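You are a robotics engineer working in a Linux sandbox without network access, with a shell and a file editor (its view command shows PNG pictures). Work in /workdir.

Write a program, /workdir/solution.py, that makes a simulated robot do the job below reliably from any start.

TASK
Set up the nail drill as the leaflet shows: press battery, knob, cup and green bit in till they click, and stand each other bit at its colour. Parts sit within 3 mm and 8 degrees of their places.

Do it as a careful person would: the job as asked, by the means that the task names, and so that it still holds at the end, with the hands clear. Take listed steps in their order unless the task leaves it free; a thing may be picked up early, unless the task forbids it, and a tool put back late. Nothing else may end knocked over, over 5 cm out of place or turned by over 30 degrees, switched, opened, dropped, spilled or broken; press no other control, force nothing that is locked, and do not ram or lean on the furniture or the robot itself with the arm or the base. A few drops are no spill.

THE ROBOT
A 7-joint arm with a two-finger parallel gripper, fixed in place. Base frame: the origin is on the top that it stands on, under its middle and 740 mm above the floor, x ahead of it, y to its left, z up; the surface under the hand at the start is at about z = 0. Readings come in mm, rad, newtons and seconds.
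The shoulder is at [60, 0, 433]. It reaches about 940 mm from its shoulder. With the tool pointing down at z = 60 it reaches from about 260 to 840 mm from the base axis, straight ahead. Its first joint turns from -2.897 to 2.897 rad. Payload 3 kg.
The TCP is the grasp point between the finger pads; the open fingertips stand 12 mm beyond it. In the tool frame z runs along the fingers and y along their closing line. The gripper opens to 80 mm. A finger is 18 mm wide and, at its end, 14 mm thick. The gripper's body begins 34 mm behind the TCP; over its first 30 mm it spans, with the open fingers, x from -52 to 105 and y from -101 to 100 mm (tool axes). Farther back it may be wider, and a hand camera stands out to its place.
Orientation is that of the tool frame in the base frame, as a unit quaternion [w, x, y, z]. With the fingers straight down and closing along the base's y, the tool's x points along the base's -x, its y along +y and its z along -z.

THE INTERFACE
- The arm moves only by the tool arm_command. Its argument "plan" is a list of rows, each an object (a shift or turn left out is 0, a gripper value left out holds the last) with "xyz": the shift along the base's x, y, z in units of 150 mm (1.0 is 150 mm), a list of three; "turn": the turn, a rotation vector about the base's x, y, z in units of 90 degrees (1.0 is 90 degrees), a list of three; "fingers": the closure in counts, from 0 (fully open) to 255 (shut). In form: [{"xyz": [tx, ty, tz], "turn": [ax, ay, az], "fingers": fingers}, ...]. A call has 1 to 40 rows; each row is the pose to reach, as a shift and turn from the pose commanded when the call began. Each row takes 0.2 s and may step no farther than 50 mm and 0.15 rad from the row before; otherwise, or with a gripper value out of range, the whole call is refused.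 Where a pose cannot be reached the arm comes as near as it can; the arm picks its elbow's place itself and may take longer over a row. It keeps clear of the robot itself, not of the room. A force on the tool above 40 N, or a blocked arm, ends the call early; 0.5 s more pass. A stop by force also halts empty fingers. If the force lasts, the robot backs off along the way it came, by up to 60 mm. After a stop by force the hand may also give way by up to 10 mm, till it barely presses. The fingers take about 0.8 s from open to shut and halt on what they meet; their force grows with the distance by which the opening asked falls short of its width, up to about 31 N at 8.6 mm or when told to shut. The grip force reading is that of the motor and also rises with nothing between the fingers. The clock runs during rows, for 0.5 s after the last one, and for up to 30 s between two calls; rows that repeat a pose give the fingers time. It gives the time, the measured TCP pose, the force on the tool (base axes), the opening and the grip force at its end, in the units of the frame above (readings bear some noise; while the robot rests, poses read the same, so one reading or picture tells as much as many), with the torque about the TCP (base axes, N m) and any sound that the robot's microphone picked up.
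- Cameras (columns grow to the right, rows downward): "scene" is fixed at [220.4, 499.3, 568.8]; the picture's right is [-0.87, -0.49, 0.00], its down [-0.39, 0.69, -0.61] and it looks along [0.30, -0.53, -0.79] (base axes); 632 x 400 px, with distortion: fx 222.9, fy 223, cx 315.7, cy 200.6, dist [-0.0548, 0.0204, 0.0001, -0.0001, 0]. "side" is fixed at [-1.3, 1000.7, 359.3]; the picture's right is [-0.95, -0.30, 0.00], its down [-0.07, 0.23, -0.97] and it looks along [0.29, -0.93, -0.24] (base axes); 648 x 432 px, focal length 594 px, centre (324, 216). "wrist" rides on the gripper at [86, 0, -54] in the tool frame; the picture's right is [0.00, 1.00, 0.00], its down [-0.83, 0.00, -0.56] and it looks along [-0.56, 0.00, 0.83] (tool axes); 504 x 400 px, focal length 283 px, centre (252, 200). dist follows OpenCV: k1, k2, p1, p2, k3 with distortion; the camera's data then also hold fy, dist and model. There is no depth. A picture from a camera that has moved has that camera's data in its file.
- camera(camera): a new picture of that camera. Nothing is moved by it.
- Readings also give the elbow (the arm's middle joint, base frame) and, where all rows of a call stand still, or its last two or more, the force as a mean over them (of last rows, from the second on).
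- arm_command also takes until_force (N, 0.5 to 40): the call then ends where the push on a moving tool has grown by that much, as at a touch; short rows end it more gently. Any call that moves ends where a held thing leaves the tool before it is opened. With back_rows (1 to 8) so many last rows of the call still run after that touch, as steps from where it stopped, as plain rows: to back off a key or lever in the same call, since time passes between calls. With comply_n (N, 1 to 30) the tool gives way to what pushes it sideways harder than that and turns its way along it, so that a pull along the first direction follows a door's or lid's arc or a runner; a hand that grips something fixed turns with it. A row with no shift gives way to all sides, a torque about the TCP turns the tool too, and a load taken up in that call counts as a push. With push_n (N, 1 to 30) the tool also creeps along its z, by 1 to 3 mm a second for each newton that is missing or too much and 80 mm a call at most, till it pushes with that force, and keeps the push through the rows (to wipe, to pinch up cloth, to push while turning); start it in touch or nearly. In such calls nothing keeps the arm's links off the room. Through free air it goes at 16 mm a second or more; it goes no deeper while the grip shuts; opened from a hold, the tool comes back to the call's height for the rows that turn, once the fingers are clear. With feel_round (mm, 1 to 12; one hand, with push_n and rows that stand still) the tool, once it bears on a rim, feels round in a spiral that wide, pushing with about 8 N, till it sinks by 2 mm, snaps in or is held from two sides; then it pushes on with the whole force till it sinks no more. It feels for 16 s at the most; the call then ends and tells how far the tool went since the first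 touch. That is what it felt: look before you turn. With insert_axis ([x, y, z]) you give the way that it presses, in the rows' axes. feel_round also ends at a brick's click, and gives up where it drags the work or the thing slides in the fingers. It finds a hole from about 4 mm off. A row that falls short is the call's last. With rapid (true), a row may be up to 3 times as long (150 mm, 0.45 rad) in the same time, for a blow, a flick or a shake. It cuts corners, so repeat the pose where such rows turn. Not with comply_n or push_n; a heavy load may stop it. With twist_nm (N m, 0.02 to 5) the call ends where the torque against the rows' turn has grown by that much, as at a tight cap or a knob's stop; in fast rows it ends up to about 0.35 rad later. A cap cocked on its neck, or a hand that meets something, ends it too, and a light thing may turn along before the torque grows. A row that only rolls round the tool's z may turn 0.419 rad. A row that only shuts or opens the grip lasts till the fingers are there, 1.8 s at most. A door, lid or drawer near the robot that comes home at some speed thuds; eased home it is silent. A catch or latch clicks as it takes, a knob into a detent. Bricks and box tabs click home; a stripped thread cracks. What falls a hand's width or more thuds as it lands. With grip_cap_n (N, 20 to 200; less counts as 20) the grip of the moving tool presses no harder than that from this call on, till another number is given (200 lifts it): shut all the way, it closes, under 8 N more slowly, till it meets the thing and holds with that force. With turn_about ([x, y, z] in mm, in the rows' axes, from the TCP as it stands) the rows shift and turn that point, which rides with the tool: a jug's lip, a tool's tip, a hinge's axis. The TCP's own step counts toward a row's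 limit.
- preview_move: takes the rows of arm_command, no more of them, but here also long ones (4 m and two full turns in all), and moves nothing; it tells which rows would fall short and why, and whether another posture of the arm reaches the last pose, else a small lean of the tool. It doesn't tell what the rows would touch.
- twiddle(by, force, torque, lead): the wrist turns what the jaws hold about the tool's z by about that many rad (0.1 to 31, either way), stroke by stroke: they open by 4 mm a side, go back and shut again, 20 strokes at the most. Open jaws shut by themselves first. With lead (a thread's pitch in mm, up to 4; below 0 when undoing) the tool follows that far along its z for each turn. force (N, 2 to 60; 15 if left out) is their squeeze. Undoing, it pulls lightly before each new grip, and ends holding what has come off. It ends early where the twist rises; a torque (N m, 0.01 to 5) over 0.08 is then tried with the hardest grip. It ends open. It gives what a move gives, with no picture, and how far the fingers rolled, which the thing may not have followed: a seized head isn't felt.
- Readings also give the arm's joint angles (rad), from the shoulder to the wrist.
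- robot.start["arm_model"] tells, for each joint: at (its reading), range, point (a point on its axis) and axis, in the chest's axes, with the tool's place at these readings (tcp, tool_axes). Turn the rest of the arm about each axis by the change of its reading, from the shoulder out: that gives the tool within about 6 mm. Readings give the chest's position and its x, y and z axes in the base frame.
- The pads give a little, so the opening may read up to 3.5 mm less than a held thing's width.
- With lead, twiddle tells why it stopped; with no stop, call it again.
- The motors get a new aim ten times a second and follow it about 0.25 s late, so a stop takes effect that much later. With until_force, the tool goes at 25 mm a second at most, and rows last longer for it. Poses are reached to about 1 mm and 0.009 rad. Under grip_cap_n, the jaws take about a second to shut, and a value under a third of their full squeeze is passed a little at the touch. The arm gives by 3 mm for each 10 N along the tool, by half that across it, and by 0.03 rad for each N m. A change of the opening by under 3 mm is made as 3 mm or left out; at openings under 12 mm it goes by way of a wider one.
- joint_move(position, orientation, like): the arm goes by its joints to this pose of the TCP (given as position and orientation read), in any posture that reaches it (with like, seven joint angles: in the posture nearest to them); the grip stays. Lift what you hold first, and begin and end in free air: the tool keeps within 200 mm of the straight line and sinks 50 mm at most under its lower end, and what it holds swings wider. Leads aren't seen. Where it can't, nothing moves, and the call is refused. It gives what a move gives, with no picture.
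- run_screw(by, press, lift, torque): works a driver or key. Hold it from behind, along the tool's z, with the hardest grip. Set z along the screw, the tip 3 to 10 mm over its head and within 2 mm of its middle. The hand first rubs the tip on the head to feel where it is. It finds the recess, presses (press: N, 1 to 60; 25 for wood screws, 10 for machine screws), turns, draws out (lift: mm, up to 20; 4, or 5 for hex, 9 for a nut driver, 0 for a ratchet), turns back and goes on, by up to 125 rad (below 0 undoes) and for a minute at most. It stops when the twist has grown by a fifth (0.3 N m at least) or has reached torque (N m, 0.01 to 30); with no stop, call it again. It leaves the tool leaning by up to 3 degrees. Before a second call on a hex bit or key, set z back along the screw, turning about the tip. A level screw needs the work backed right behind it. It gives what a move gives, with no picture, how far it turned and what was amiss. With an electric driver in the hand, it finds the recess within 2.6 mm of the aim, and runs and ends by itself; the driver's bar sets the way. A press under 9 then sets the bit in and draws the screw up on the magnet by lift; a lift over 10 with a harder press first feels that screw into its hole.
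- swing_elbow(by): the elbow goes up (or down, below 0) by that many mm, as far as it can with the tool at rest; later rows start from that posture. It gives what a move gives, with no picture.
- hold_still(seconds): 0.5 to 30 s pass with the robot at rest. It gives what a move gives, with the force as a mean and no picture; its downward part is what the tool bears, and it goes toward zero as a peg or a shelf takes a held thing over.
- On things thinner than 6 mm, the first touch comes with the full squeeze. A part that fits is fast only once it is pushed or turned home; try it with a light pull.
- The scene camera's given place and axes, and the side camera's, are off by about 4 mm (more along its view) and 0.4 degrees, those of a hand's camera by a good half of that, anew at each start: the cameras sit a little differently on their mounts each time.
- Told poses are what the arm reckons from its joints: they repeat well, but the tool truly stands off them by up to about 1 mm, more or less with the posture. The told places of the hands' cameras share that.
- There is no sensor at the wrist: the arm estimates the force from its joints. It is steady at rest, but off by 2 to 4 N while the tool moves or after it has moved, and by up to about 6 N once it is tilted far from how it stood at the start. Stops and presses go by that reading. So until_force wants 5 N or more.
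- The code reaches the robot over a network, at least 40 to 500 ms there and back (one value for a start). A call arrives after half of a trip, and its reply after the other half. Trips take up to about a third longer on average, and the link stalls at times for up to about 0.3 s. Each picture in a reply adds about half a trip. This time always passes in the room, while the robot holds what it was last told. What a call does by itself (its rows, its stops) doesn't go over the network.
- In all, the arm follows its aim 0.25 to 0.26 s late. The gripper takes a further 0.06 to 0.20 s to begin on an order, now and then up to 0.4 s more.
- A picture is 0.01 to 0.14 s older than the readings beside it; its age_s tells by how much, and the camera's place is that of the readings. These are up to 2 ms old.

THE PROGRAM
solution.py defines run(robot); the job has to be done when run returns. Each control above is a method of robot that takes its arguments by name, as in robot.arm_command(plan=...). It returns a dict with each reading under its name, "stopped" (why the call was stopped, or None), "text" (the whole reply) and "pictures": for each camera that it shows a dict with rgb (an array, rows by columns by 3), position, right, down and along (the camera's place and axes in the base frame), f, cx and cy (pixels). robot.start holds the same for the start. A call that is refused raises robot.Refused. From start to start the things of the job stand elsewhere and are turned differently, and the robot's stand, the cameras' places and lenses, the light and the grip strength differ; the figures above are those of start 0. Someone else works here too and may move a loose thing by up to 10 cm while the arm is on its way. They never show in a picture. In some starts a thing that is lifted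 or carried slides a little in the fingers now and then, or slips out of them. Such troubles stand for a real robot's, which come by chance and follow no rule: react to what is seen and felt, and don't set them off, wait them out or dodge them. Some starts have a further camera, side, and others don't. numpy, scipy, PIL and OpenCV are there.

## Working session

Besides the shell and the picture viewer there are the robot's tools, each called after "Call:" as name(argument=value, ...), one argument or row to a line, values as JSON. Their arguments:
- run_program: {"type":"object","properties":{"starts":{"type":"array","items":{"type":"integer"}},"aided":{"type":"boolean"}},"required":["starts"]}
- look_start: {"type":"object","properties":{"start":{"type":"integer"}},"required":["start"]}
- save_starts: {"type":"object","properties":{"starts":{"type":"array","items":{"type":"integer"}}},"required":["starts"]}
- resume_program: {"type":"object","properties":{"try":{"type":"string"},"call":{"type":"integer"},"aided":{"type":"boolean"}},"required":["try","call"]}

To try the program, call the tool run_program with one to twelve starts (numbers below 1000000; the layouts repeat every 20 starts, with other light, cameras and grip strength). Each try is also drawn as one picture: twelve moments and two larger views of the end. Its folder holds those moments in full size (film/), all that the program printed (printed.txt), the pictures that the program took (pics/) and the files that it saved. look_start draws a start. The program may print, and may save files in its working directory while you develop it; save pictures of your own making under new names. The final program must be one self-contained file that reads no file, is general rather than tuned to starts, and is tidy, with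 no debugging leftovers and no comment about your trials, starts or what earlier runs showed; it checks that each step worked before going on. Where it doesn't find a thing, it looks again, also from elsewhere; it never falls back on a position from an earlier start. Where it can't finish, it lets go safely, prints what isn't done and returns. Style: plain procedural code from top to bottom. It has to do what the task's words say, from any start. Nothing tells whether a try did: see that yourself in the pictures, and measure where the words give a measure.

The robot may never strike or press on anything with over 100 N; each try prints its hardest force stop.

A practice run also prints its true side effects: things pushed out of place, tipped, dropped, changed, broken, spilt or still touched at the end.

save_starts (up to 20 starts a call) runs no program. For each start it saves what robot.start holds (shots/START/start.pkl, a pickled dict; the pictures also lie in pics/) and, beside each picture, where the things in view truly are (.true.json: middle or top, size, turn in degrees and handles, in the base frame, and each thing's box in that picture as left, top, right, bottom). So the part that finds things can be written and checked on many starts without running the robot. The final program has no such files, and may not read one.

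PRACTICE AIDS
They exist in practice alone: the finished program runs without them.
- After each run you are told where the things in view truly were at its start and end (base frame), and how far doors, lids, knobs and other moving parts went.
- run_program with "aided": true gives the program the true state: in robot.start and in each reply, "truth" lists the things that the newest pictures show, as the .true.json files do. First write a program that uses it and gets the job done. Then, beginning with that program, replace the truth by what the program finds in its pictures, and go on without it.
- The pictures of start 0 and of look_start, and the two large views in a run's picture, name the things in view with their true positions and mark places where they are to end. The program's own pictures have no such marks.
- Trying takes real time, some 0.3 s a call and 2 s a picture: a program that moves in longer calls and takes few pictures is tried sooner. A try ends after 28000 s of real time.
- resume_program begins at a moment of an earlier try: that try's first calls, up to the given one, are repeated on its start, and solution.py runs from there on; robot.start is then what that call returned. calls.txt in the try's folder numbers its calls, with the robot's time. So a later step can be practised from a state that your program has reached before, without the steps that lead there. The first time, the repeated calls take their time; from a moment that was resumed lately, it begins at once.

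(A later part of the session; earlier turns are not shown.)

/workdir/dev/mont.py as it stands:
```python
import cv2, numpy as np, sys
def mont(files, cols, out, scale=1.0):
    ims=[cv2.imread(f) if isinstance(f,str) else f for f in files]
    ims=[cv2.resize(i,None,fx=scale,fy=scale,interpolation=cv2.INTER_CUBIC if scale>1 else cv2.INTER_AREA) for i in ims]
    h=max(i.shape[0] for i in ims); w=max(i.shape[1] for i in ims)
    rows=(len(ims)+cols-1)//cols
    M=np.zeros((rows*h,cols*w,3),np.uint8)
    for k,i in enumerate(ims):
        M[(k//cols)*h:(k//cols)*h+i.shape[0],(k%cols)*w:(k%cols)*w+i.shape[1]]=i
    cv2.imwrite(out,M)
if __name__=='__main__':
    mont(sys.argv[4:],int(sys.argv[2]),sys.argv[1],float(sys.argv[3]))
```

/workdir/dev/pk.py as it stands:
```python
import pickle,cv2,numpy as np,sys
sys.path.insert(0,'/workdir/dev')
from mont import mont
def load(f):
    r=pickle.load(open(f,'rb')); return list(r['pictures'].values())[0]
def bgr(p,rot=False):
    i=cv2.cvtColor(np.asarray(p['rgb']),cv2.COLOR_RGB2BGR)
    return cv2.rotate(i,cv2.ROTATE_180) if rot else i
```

View /workdir/out/a.png

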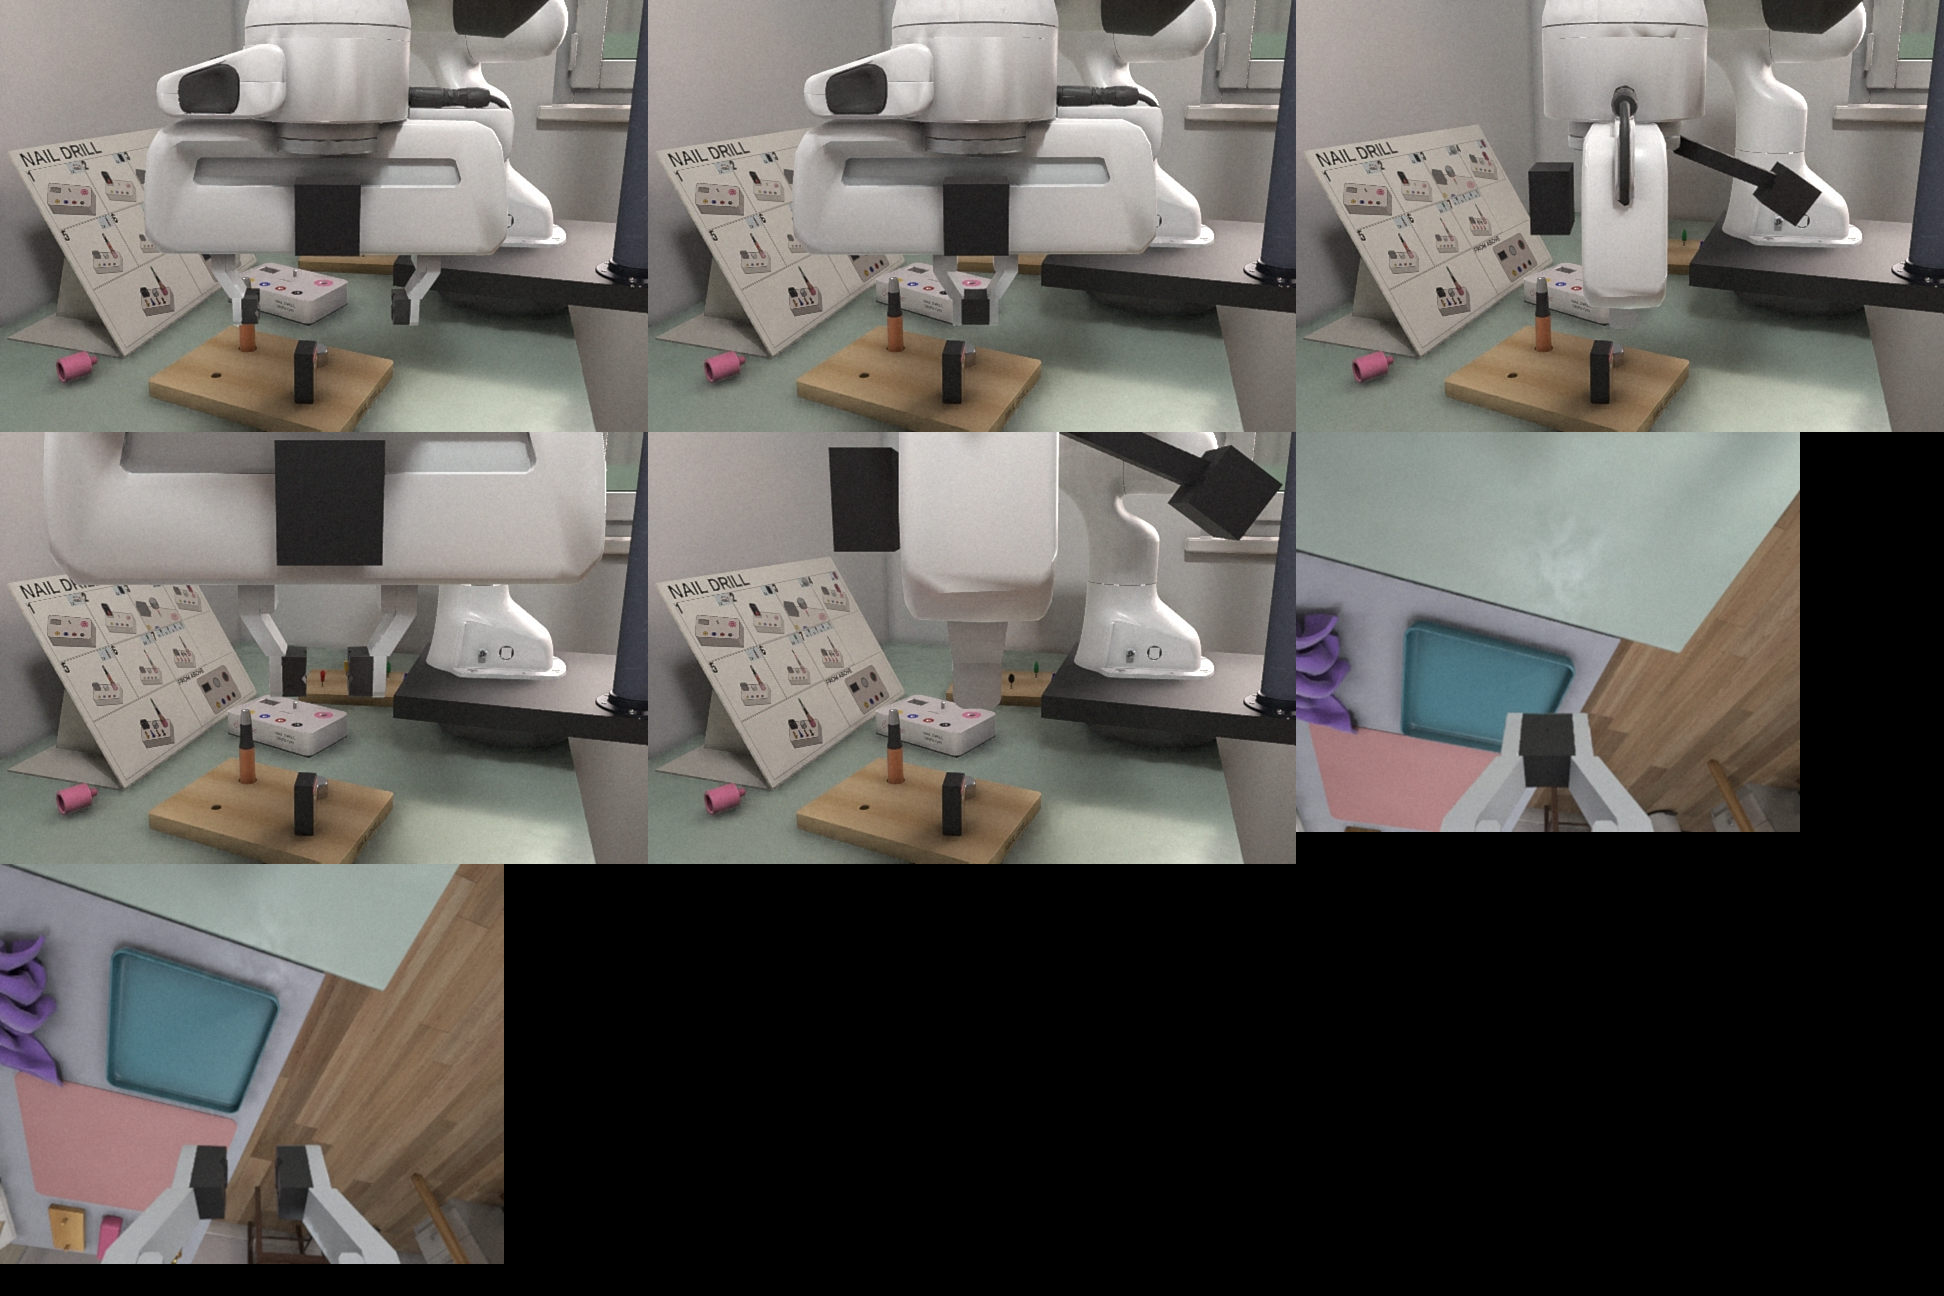

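View /workdir/out/b.png

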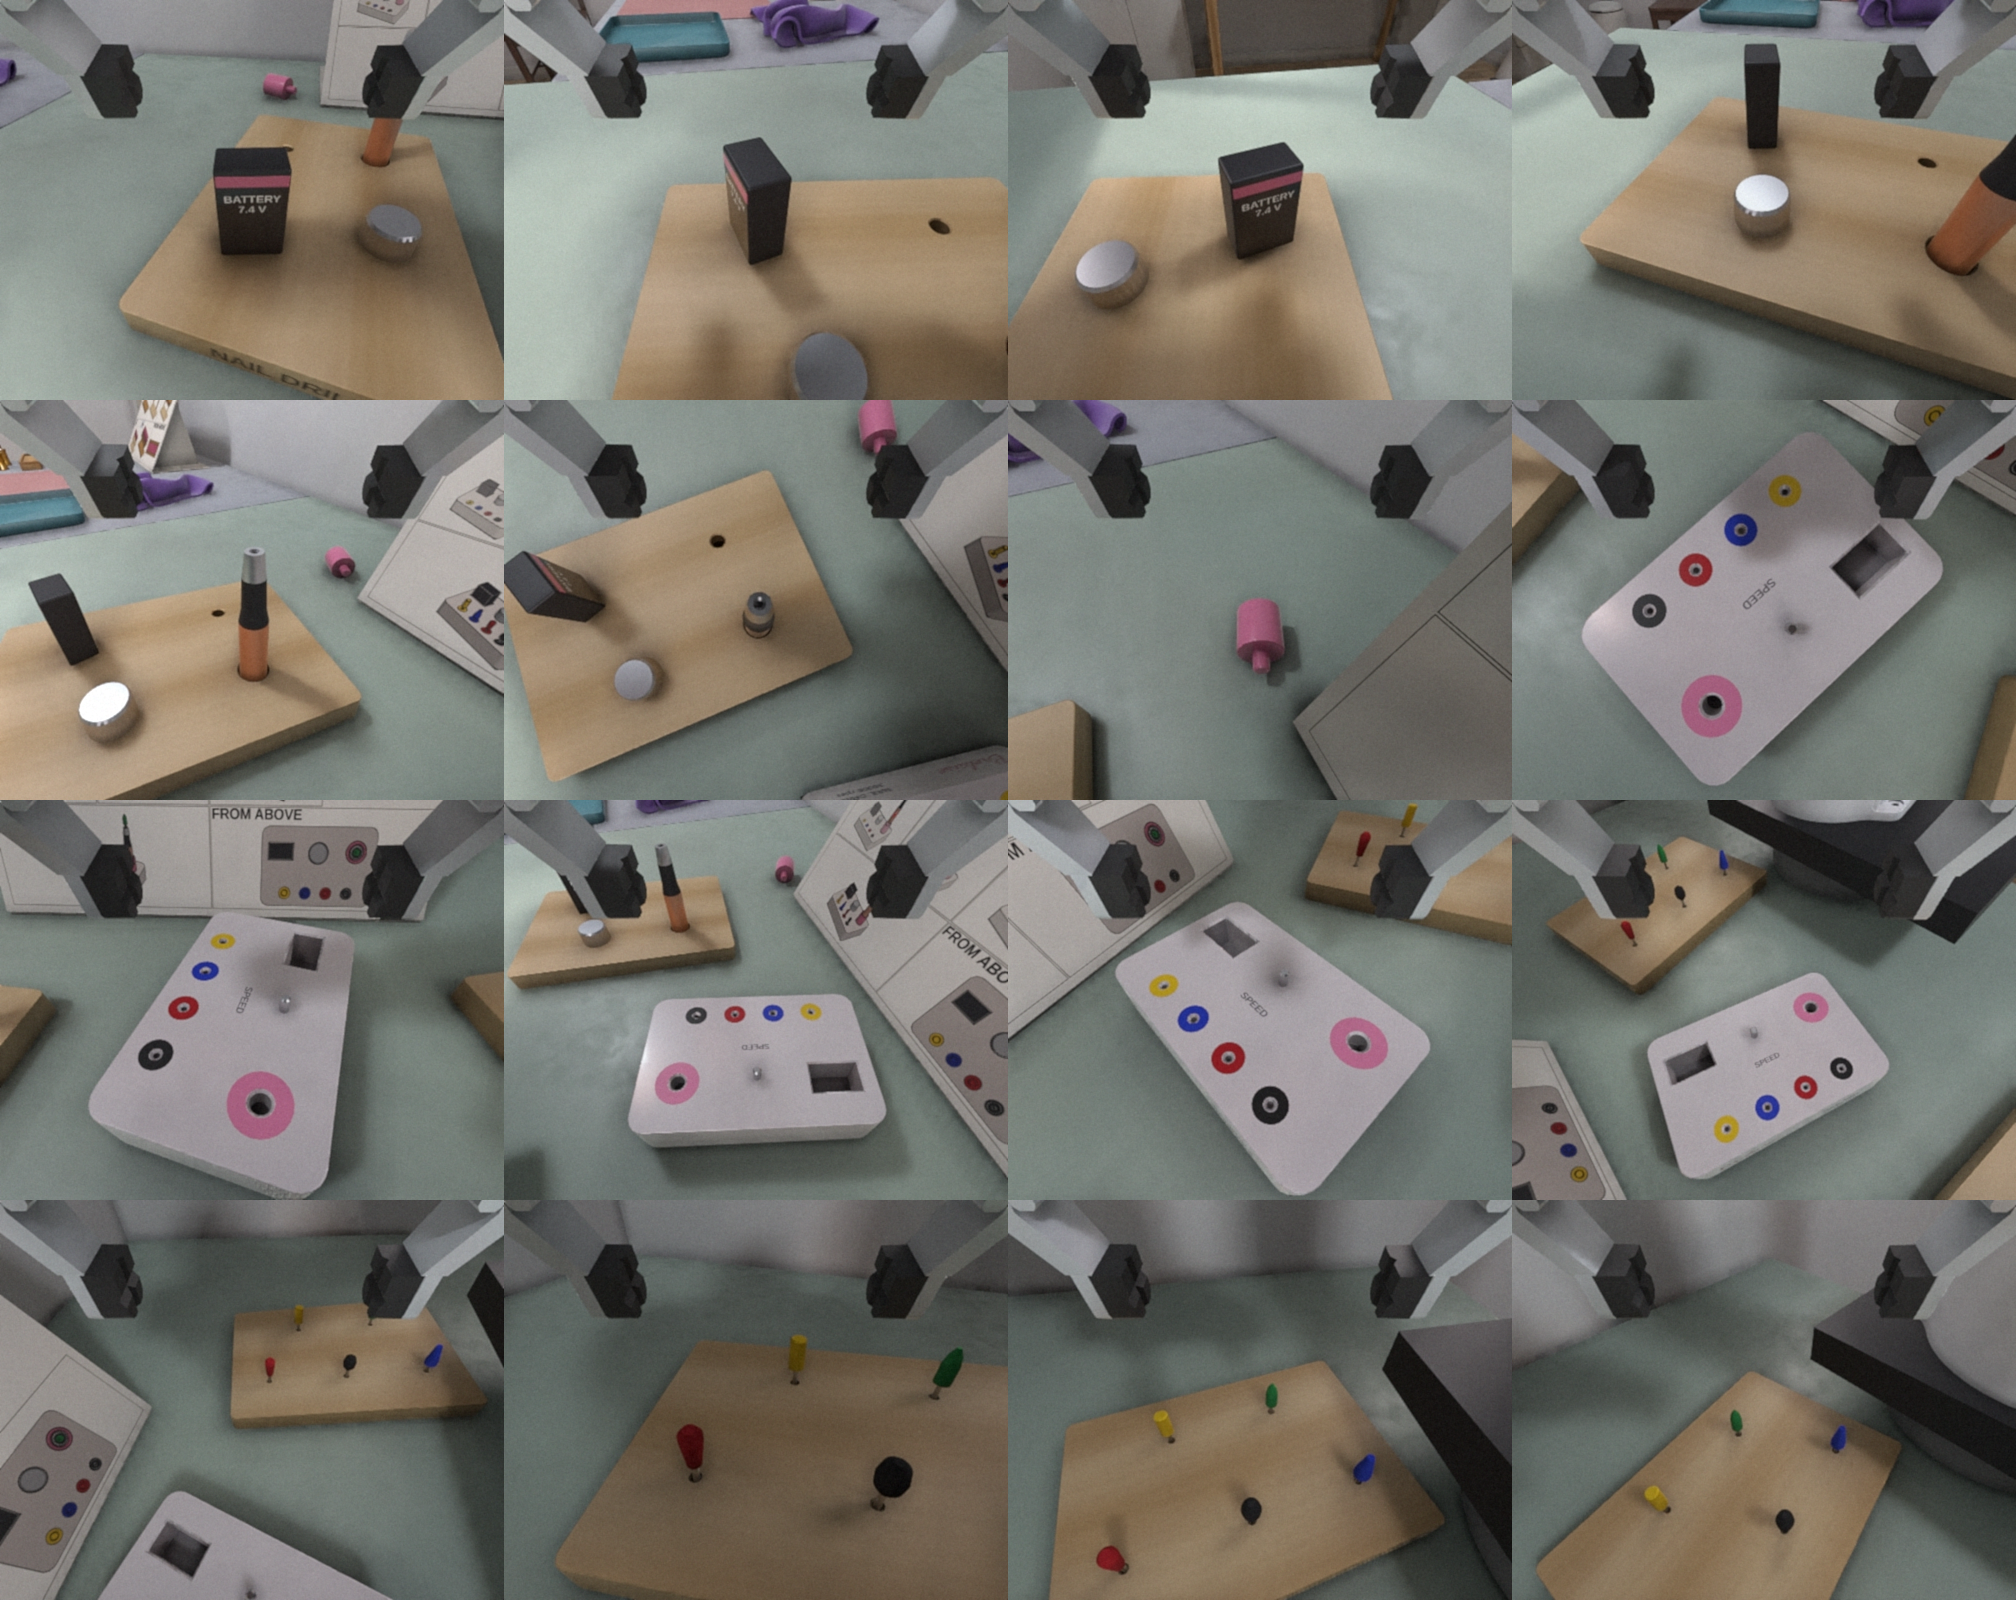

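```bash
cd /workdir; python3 - <<'E'
import sys; sys.path.insert(0,'dev')
from pk import *
P='runs/004_start0/'
def crop(n,x,y,w,h,s,rot=True,g=1.0):
    i=bgr(load(P+n+'.pkl'),rot)[y:y+h,x:x+w]
    i=np.clip(i*g,0,255).astype(np.uint8)
    return cv2.resize(i,None,fx=s,fy=s,interpolation=cv2.INTER_CUBIC)
mont([crop('v13',140,200,100,100,6,g=2),crop('v13',330,230,100,100,6,g=2),crop('v13',245,110,100,100,6,g=2),crop('v13',395,120,100,100,6,g=2),crop('v14',310,220,100,100,6,g=1.6),crop('v12',380,110,100,100,6,g=1.6),
 crop('v04',180,140,150,150,4),crop('v05',215,170,75,75,8,g=1.3),crop('v06',200,185,100,100,6,g=1.3)],3,'out/a.png')
mont([crop('v07',160,255,100,100,6,g=1.2),crop('v07',310,110,100,100,6,g=1.2),crop('v07',100,140,120,120,5,g=1.2),crop('v08',235,120,100,100,6,g=1.2),crop('v08',120,180,100,100,6,g=1.2),crop('v08',210,255,100,100,6,g=1.2),
 crop('h3',220,130,200,150,3,False,1.3),crop('h3w',170,265,150,130,4,False,1.6),crop('v06',60,30,120,100,5,True,2)],3,'out/b.png')
E
cat > dev/kin.py <<'E'
import numpy as np
DH=[(0,333,0),(0,0,-np.pi/2),(0,316,np.pi/2),(82.5,0,np.pi/2),(-82.5,384,-np.pi/2),(0,0,np.pi/2),(88,0,np.pi/2)]
E
python3 - <<'E'
import pickle,numpy as np
from scipy.spatial.transform import Rotation as Rot
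for s in [0,3,8]:
    d=pickle.load(open(f'/workdir/shots/{s}/start.pkl','rb')); m=d['arm_model']
    print(m)
    # unwind to zero
    P=np.array(m['point']);A=np.array(m['axis']);t=np.array(m['tcp']);T=np.array(m['tool_axes'])
    for j in range(6,-1,-1):
        R=Rot.from_rotvec(-A[j]/np.linalg.norm(A[j])*m['at'][j]).as_matrix()
        for k in range(j+1,7): P[k]=R@(P[k]-P[j])+P[j]; A[k]=R@A[k]
        t=R@(t-P[j])+P[j]; T=(R@T.T).T
    print(P.round(1),A.round(3),t.round(1),T.round(3),sep='\n')
E
```

```text
{'at': [0.27594, -0.13631, -0.37612, 2.51153, -0.07243, 0.75817, -0.04451], 'range': [[-2.86234, 2.86234], [-1.72788, 1.72788], [-2.86234, 2.86234], [0.10472, 3.03687], [-2.86234, 2.86234], [-0.57596, 3.12414], [-3.64774, 2.07694]], 'point': [[60.0, 0.0, 0.0], [60.0, 0.0, 0.0], [18.7, -11.7, 313.1], [100.1, -20.1, 323.5], [423.3, -40.4, 101.3], [423.3, -40.4, 101.3], [511.2, -44.3, -5.7]], 'axis': [[0.0, 0.0, 1.0], [-0.2725, 0.9621, 0.0], [-0.1308, -0.037, 0.9907], [0.0967, 0.9941, 0.0499], [0.687, -0.0303, -0.7261], [0.0442, 0.999, 0.0001], [0.0, 0.0001, -1.0]], 'slides': [False, False, False, False, False, False, False], 'tcp': [511.2, -44.3, -105.7], 'tool_axes': [[-1.0, -0.0002, 0.0], [-0.0002, 1.0, 0.0001], [0.0, 0.0001, -1.0]]}
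[[ 60.    0.    0. ]
 [ 60.    0.    0. ]
 [ 60.   -0.  316. ]
 [142.5   0.  316. ]
 [ 60.    0.  700. ]
 [ 60.    0.  700. ]
 [-28.    0.  807. ]]
[[ 0.  0.  1.]
 [-0.  1.  0.]
 [-0.  0.  1.]
 [-0.  1. -0.]
 [ 0.  0.  1.]
 [ 0.  1. -0.]
 [ 0.  0.  1.]]
[-27.9   0.  907. ]
[[ 1.  0. -0.]
 [-0.  1. -0.]
 [ 0.  0.  1.]]
{'at': [1.41948, 0.19303, 0.00698, 2.26648, -0.00244, 0.68207, 1.42785], 'range': [[-2.86234, 2.86234], [-1.72788, 1.72788], [-2.86234, 2.86234], [0.10472, 3.03687], [-2.86234, 2.86234], [-0.57596, 3.12414], [-3.64774, 2.07694]], 'point': [[60.0, 0.0, 0.0], [60.0, 0.0, 0.0], [69.1, 59.9, 310.2], [80.8, 140.1, 294.3], [124.5, 443.0, 48.2], [124.5, 443.0, 48.2], [137.0, 530.1, -58.8]], 'axis': [[0.0, 0.0, 1.0], [-0.9886, 0.1508, 0.0], [0.0289, 0.1897, 0.9814], [-0.9896, 0.1439, 0.0014], [0.0897, 0.6239, -0.7763], [-0.9899, 0.1421, -0.0002], [0.0002, 0.0, -1.0]], 'slides': [False, False, False, False, False, False, False], 'tcp': [137.0, 530.1, -158.8], 'tool_axes': [[-1.0, -0.0004, -0.0002], [-0.0004, 1.0, 0.0], [0.0002, 0.0, -1.0]]}
[[ 60.    0.    0. ]
 [ 60.    0.    0. ]
 [ 60.    0.  316.1]
 [142.5  -0.  316. ]
 [ 60.1  -0.  700. ]
 [ 60.1  -0.  700. ]
 [-27.9  -0.  807. ]]
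[[ 0.  0.  1.]
 [ 0.  1.  0.]
 [ 0.  0.  1.]
 [-0.  1.  0.]
 [ 0. -0.  1.]
 [-0.  1.  0.]
 [-0. -0.  1.]]
[-27.8  -0.  907. ]
[[ 1.  0.  0.]
 [-0.  1.  0.]
 [-0. -0.  1.]]
{'at': [0.43773, -0.18972, -0.72449, 2.61346, -0.20019, 0.68068, -0.1213], 'range': [[-2.86234, 2.86234], [-1.72788, 1.72788], [-2.86234, 2.86234], [0.10472, 3.03687], [-2.86234, 2.86234], [-0.57596, 3.12414], [-3.64774, 2.07694]], 'point': [[60.0, 0.0, 0.0], [60.0, 0.0, 0.0], [6.0, -25.3, 310.4], [84.2, -49.1, 322.0], [384.4, -102.2, 74.5], [384.4, -102.2, 74.5], [471.8, -112.9, -32.5]], 'axis': [[0.0, 0.0, 1.0], [-0.4239, 0.9057, 0.0], [-0.1708, -0.0799, 0.9821], [0.272, 0.9541, 0.125], [0.6247, -0.0763, -0.7771], [0.1211, 0.9926, -0.0001], [0.0, -0.0001, -1.0]], 'slides': [False, False, False, False, False, False, False], 'tcp': [471.8, -112.9, -132.5], 'tool_axes': [[-1.0, 0.0002, 0.0], [0.0002, 1.0, -0.0001], [0.0, -0.0001, -1.0]]}
[[ 60.    0.    0. ]
 [ 60.    0.    0. ]
 [ 60.   -0.  316.1]
 [142.5  -0.  316. ]
 [ 60.1   0.  699.9]
 [ 60.1   0.  699.9]
 [-27.9  -0.  807. ]]
[[ 0.  0.  1.]
 [-0.  1.  0.]
 [ 0.  0.  1.]
 [-0.  1.  0.]
 [ 0. -0.  1.]
 [-0.  1.  0.]
 [ 0. -0.  1.]]
[-27.9  -0.  907. ]
[[ 1.  0. -0.]
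 [-0.  1.  0.]
 [ 0. -0.  1.]]
```

View /workdir/out/a.png

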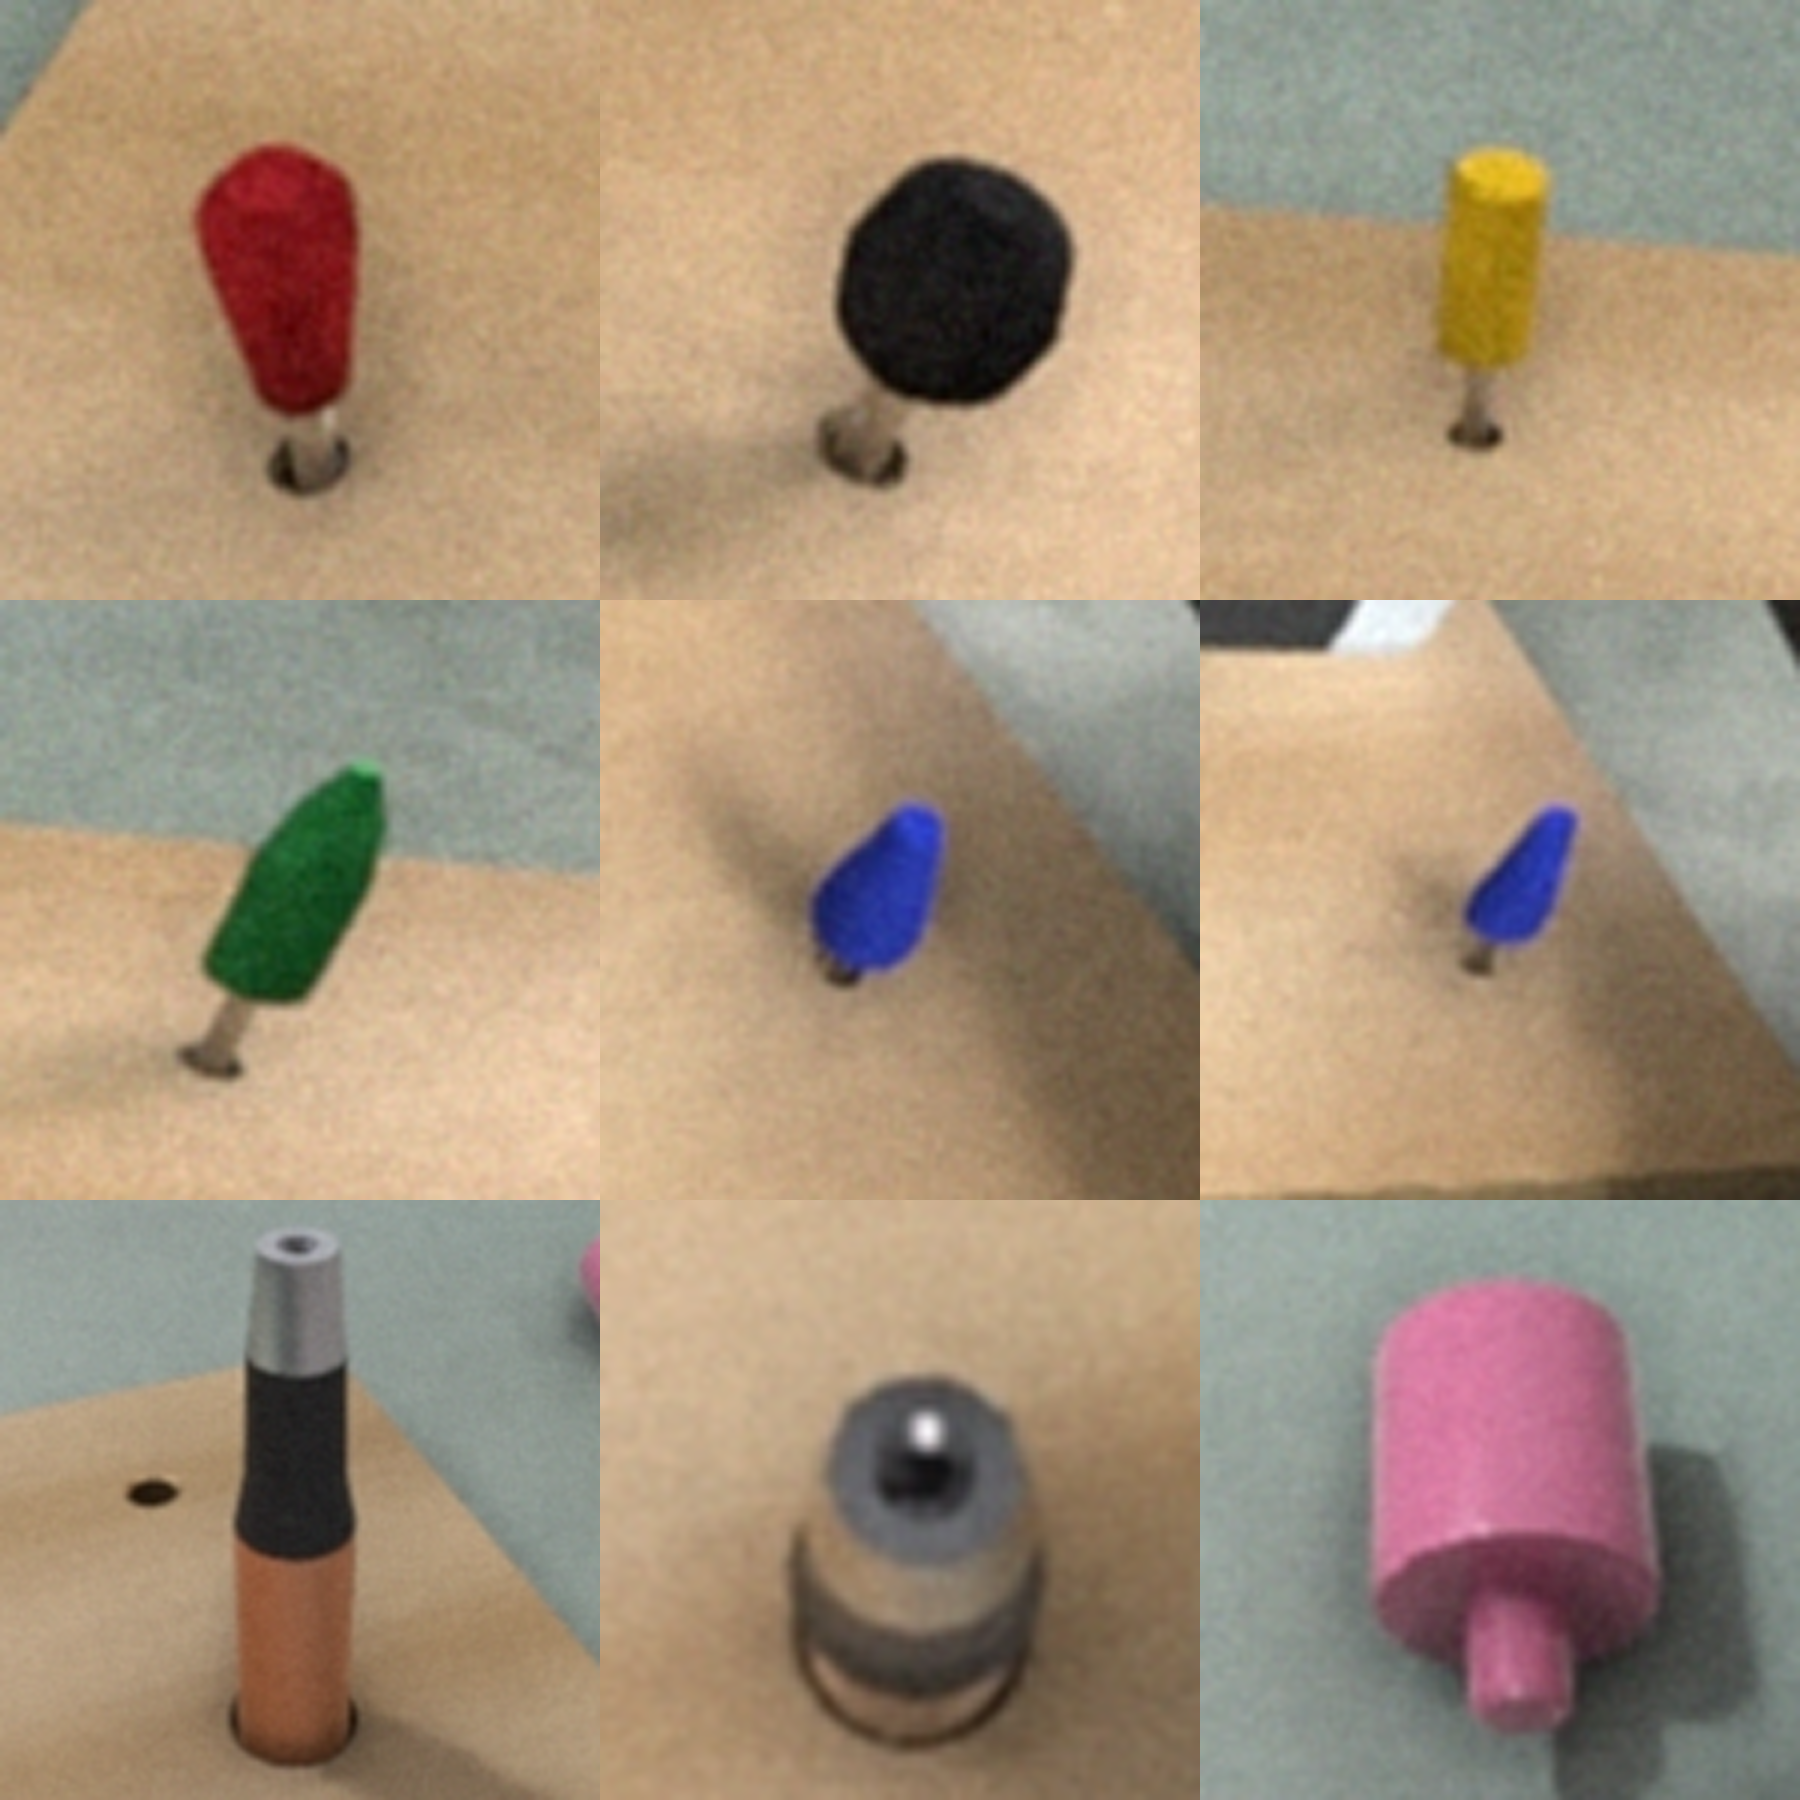

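View /workdir/out/b.png

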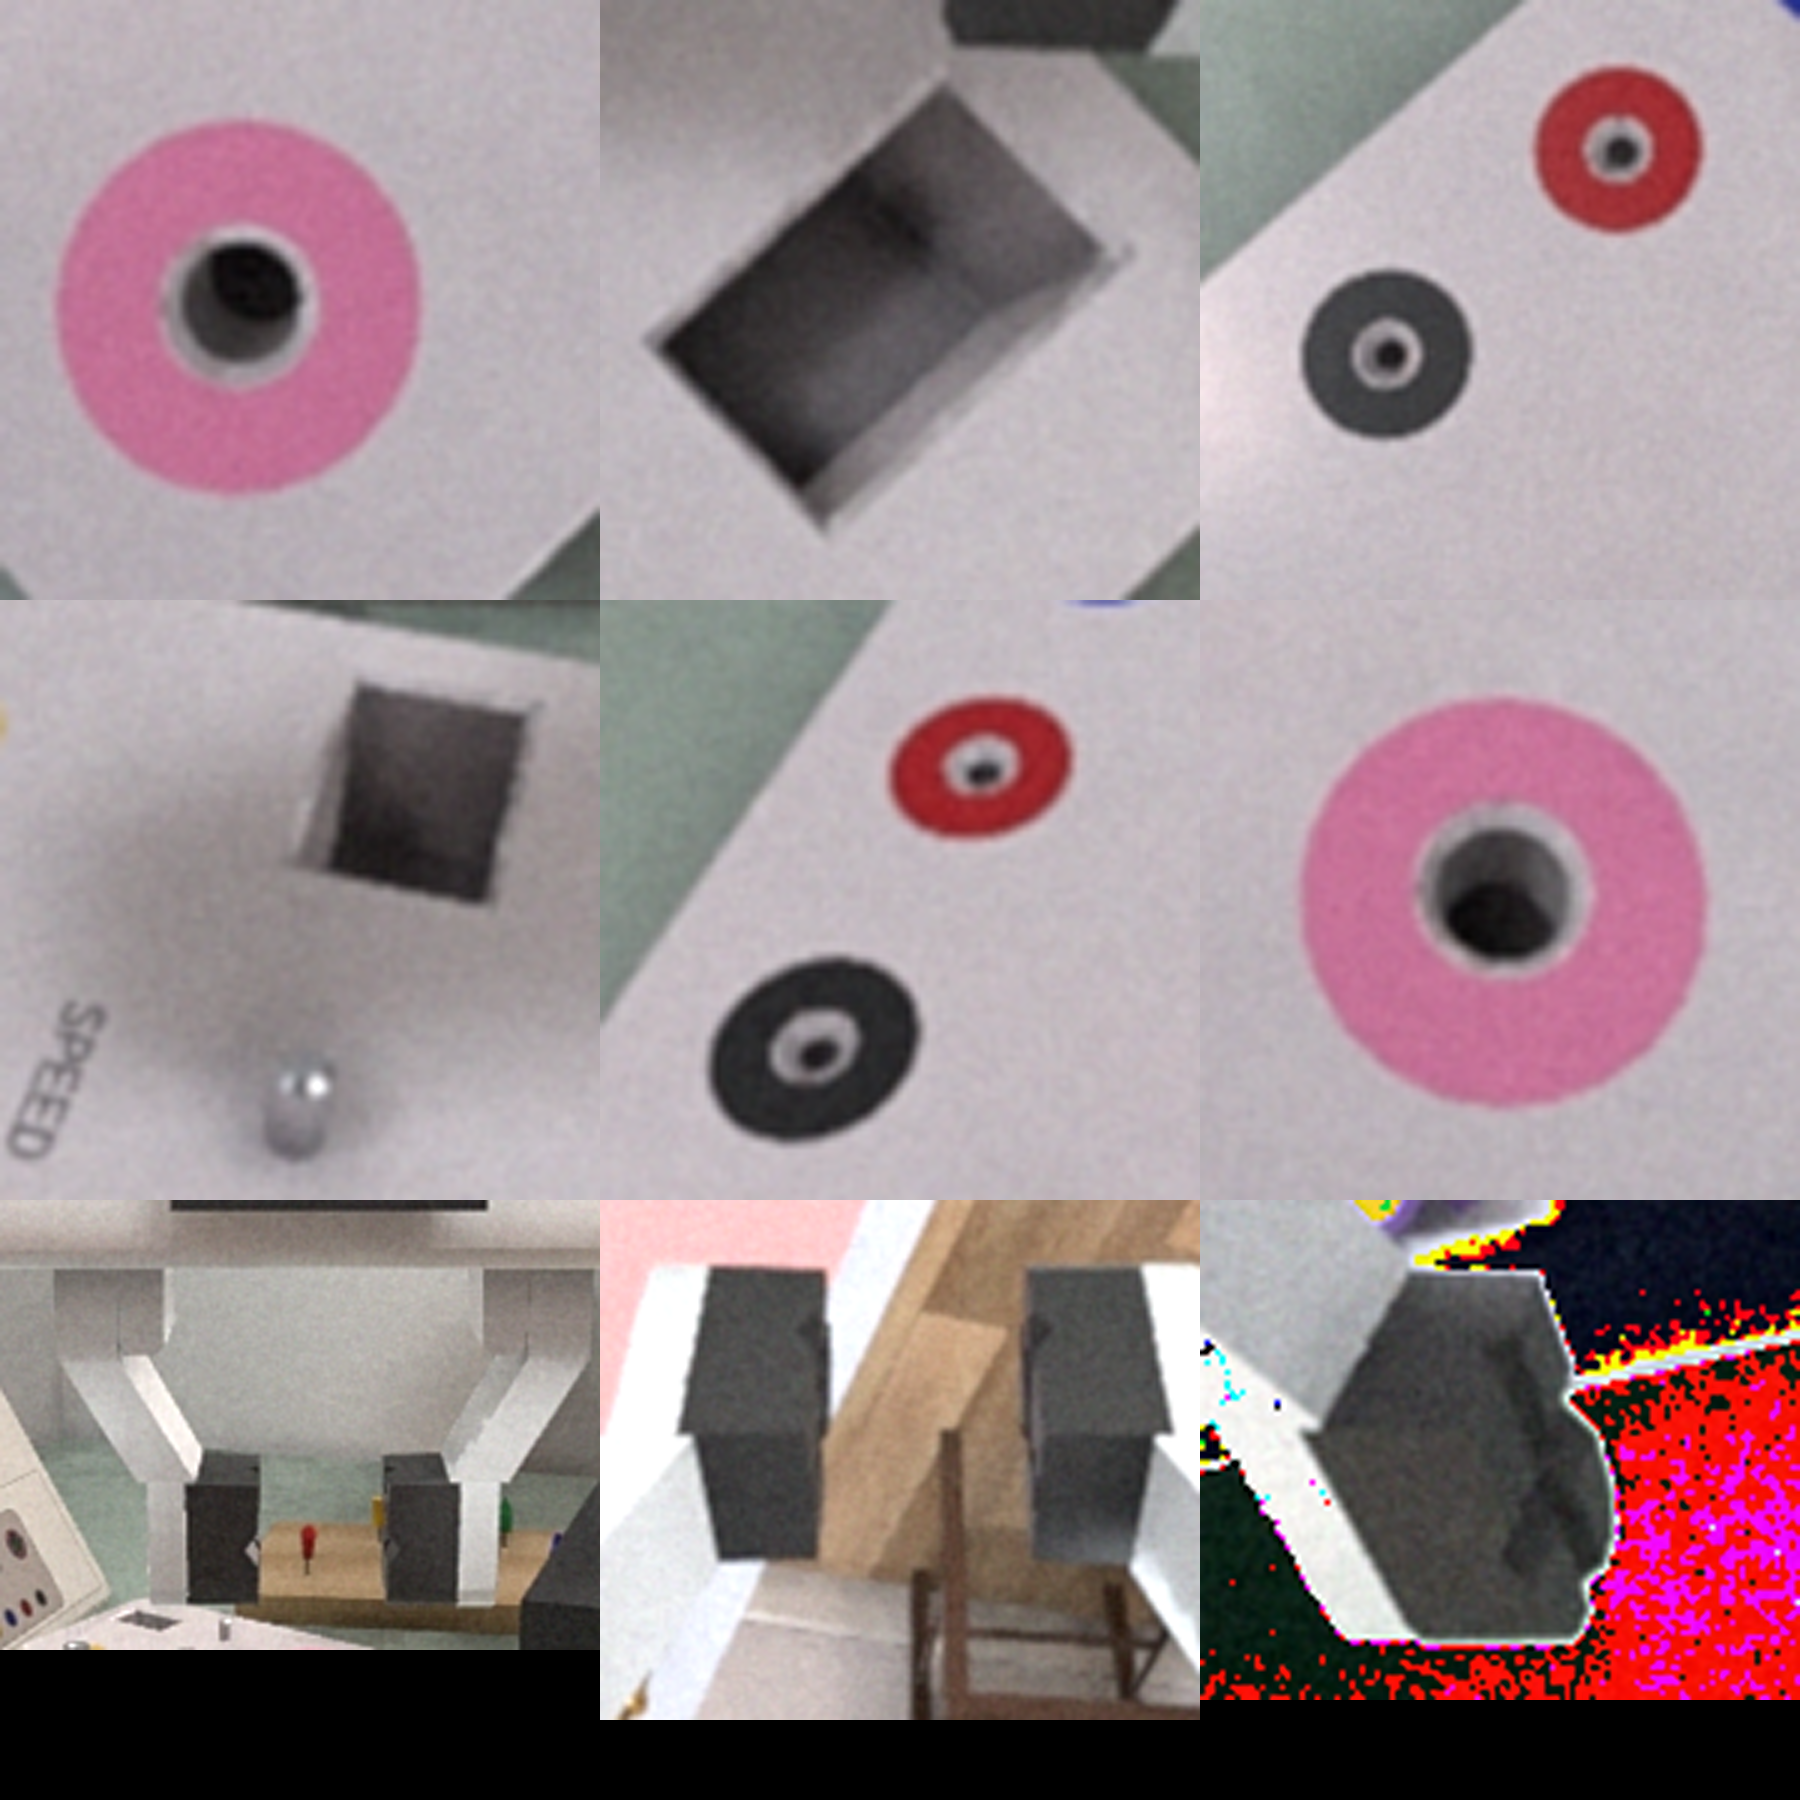

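```bash
cd /workdir; cat >> dev/pk.py <<'E'
import json
def proj(c,P):
    d=np.asarray(P,float)-c['position']
    z=d@np.asarray(c['along']); x=d@np.asarray(c['right'])/z; y=d@np.asarray(c['down'])/z
    if 'dist' in c:
        k1,k2,p1,p2,k3=c['dist']; r=x*x+y*y; s=1+k1*r+k2*r*r+k3*r**3
        x,y=x*s+2*p1*x*y+p2*(r+2*x*x),y*s+p1*(r+2*y*y)+2*p2*x*y
    u=np.stack([c['f']*x+c['cx'],c.get('fy',c['f'])*y+c['cy']],-1)
    u[z<=1]=-1e4
    return u
def ortho(c,z,x0,x1,y0,y1,s):
    X,Y=np.meshgrid(np.arange(x1,x0,-s),np.arange(y1,y0,-s),indexing='ij')
    u=proj(c,np.stack([X,Y,np.full(X.shape,z)],-1)).astype(np.float32)
    return cv2.remap(bgr(c),u[...,0]-0.5,u[...,1]-0.5,cv2.INTER_LINEAR)
def truth(s):
    T={}
    for cam in ['scene','side','wrist']:
        for t in json.load(open(f'/workdir/shots/{s}/pics/000_{cam}.true.json'))['things']: T[(t['name'],tuple(t['centre']))]=t
    return list(T.values())
def start(s): return pickle.load(open(f'/workdir/shots/{s}/start.pkl','rb'))
E
python3 - <<'E'
import sys; sys.path.insert(0,'dev')
from pk import *
def grid(im,x1,y1,s,step=100):
    for x in range(-1000,1100,step):
        cv2.line(im,(0,int((x1-x)/s)),(im.shape[1],int((x1-x)/s)),(0,0,255) if x==0 else (255,255,0),1)
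        cv2.line(im,(int((y1-x)/s),0),(int((y1-x)/s),im.shape[0]),(0,0,255) if x==0 else (255,255,0),1)
    return im
ims=[]
for s in [0,1,4,7,9,10,13,16,19]:
    c=start(s)['pictures']['scene']
    im=ortho(c,0,-400,1000,-900,900,3); im=cv2.addWeighted(im,0.75,grid(im.copy(),1000,900,3),0.25,0)
    cv2.putText(im,str(s),(10,30),0,1,(0,255,255),2); ims.append(im)
mont(ims,3,'out/a.png')
ims=[]
for s in [0,1,4,7,9,10,13,16,19]:
    c=start(s)['pictures']['scene']
    im=ortho(c,100,-300,250,-275,275,1); im=cv2.addWeighted(im,0.75,grid(im.copy(),250,275,1,50),0.25,0)
    cv2.putText(im,str(s),(10,30),0,1,(0,255,255),2); ims.append(im)
mont(ims,3,'out/b.png')
E
```

```text
(no output)
```

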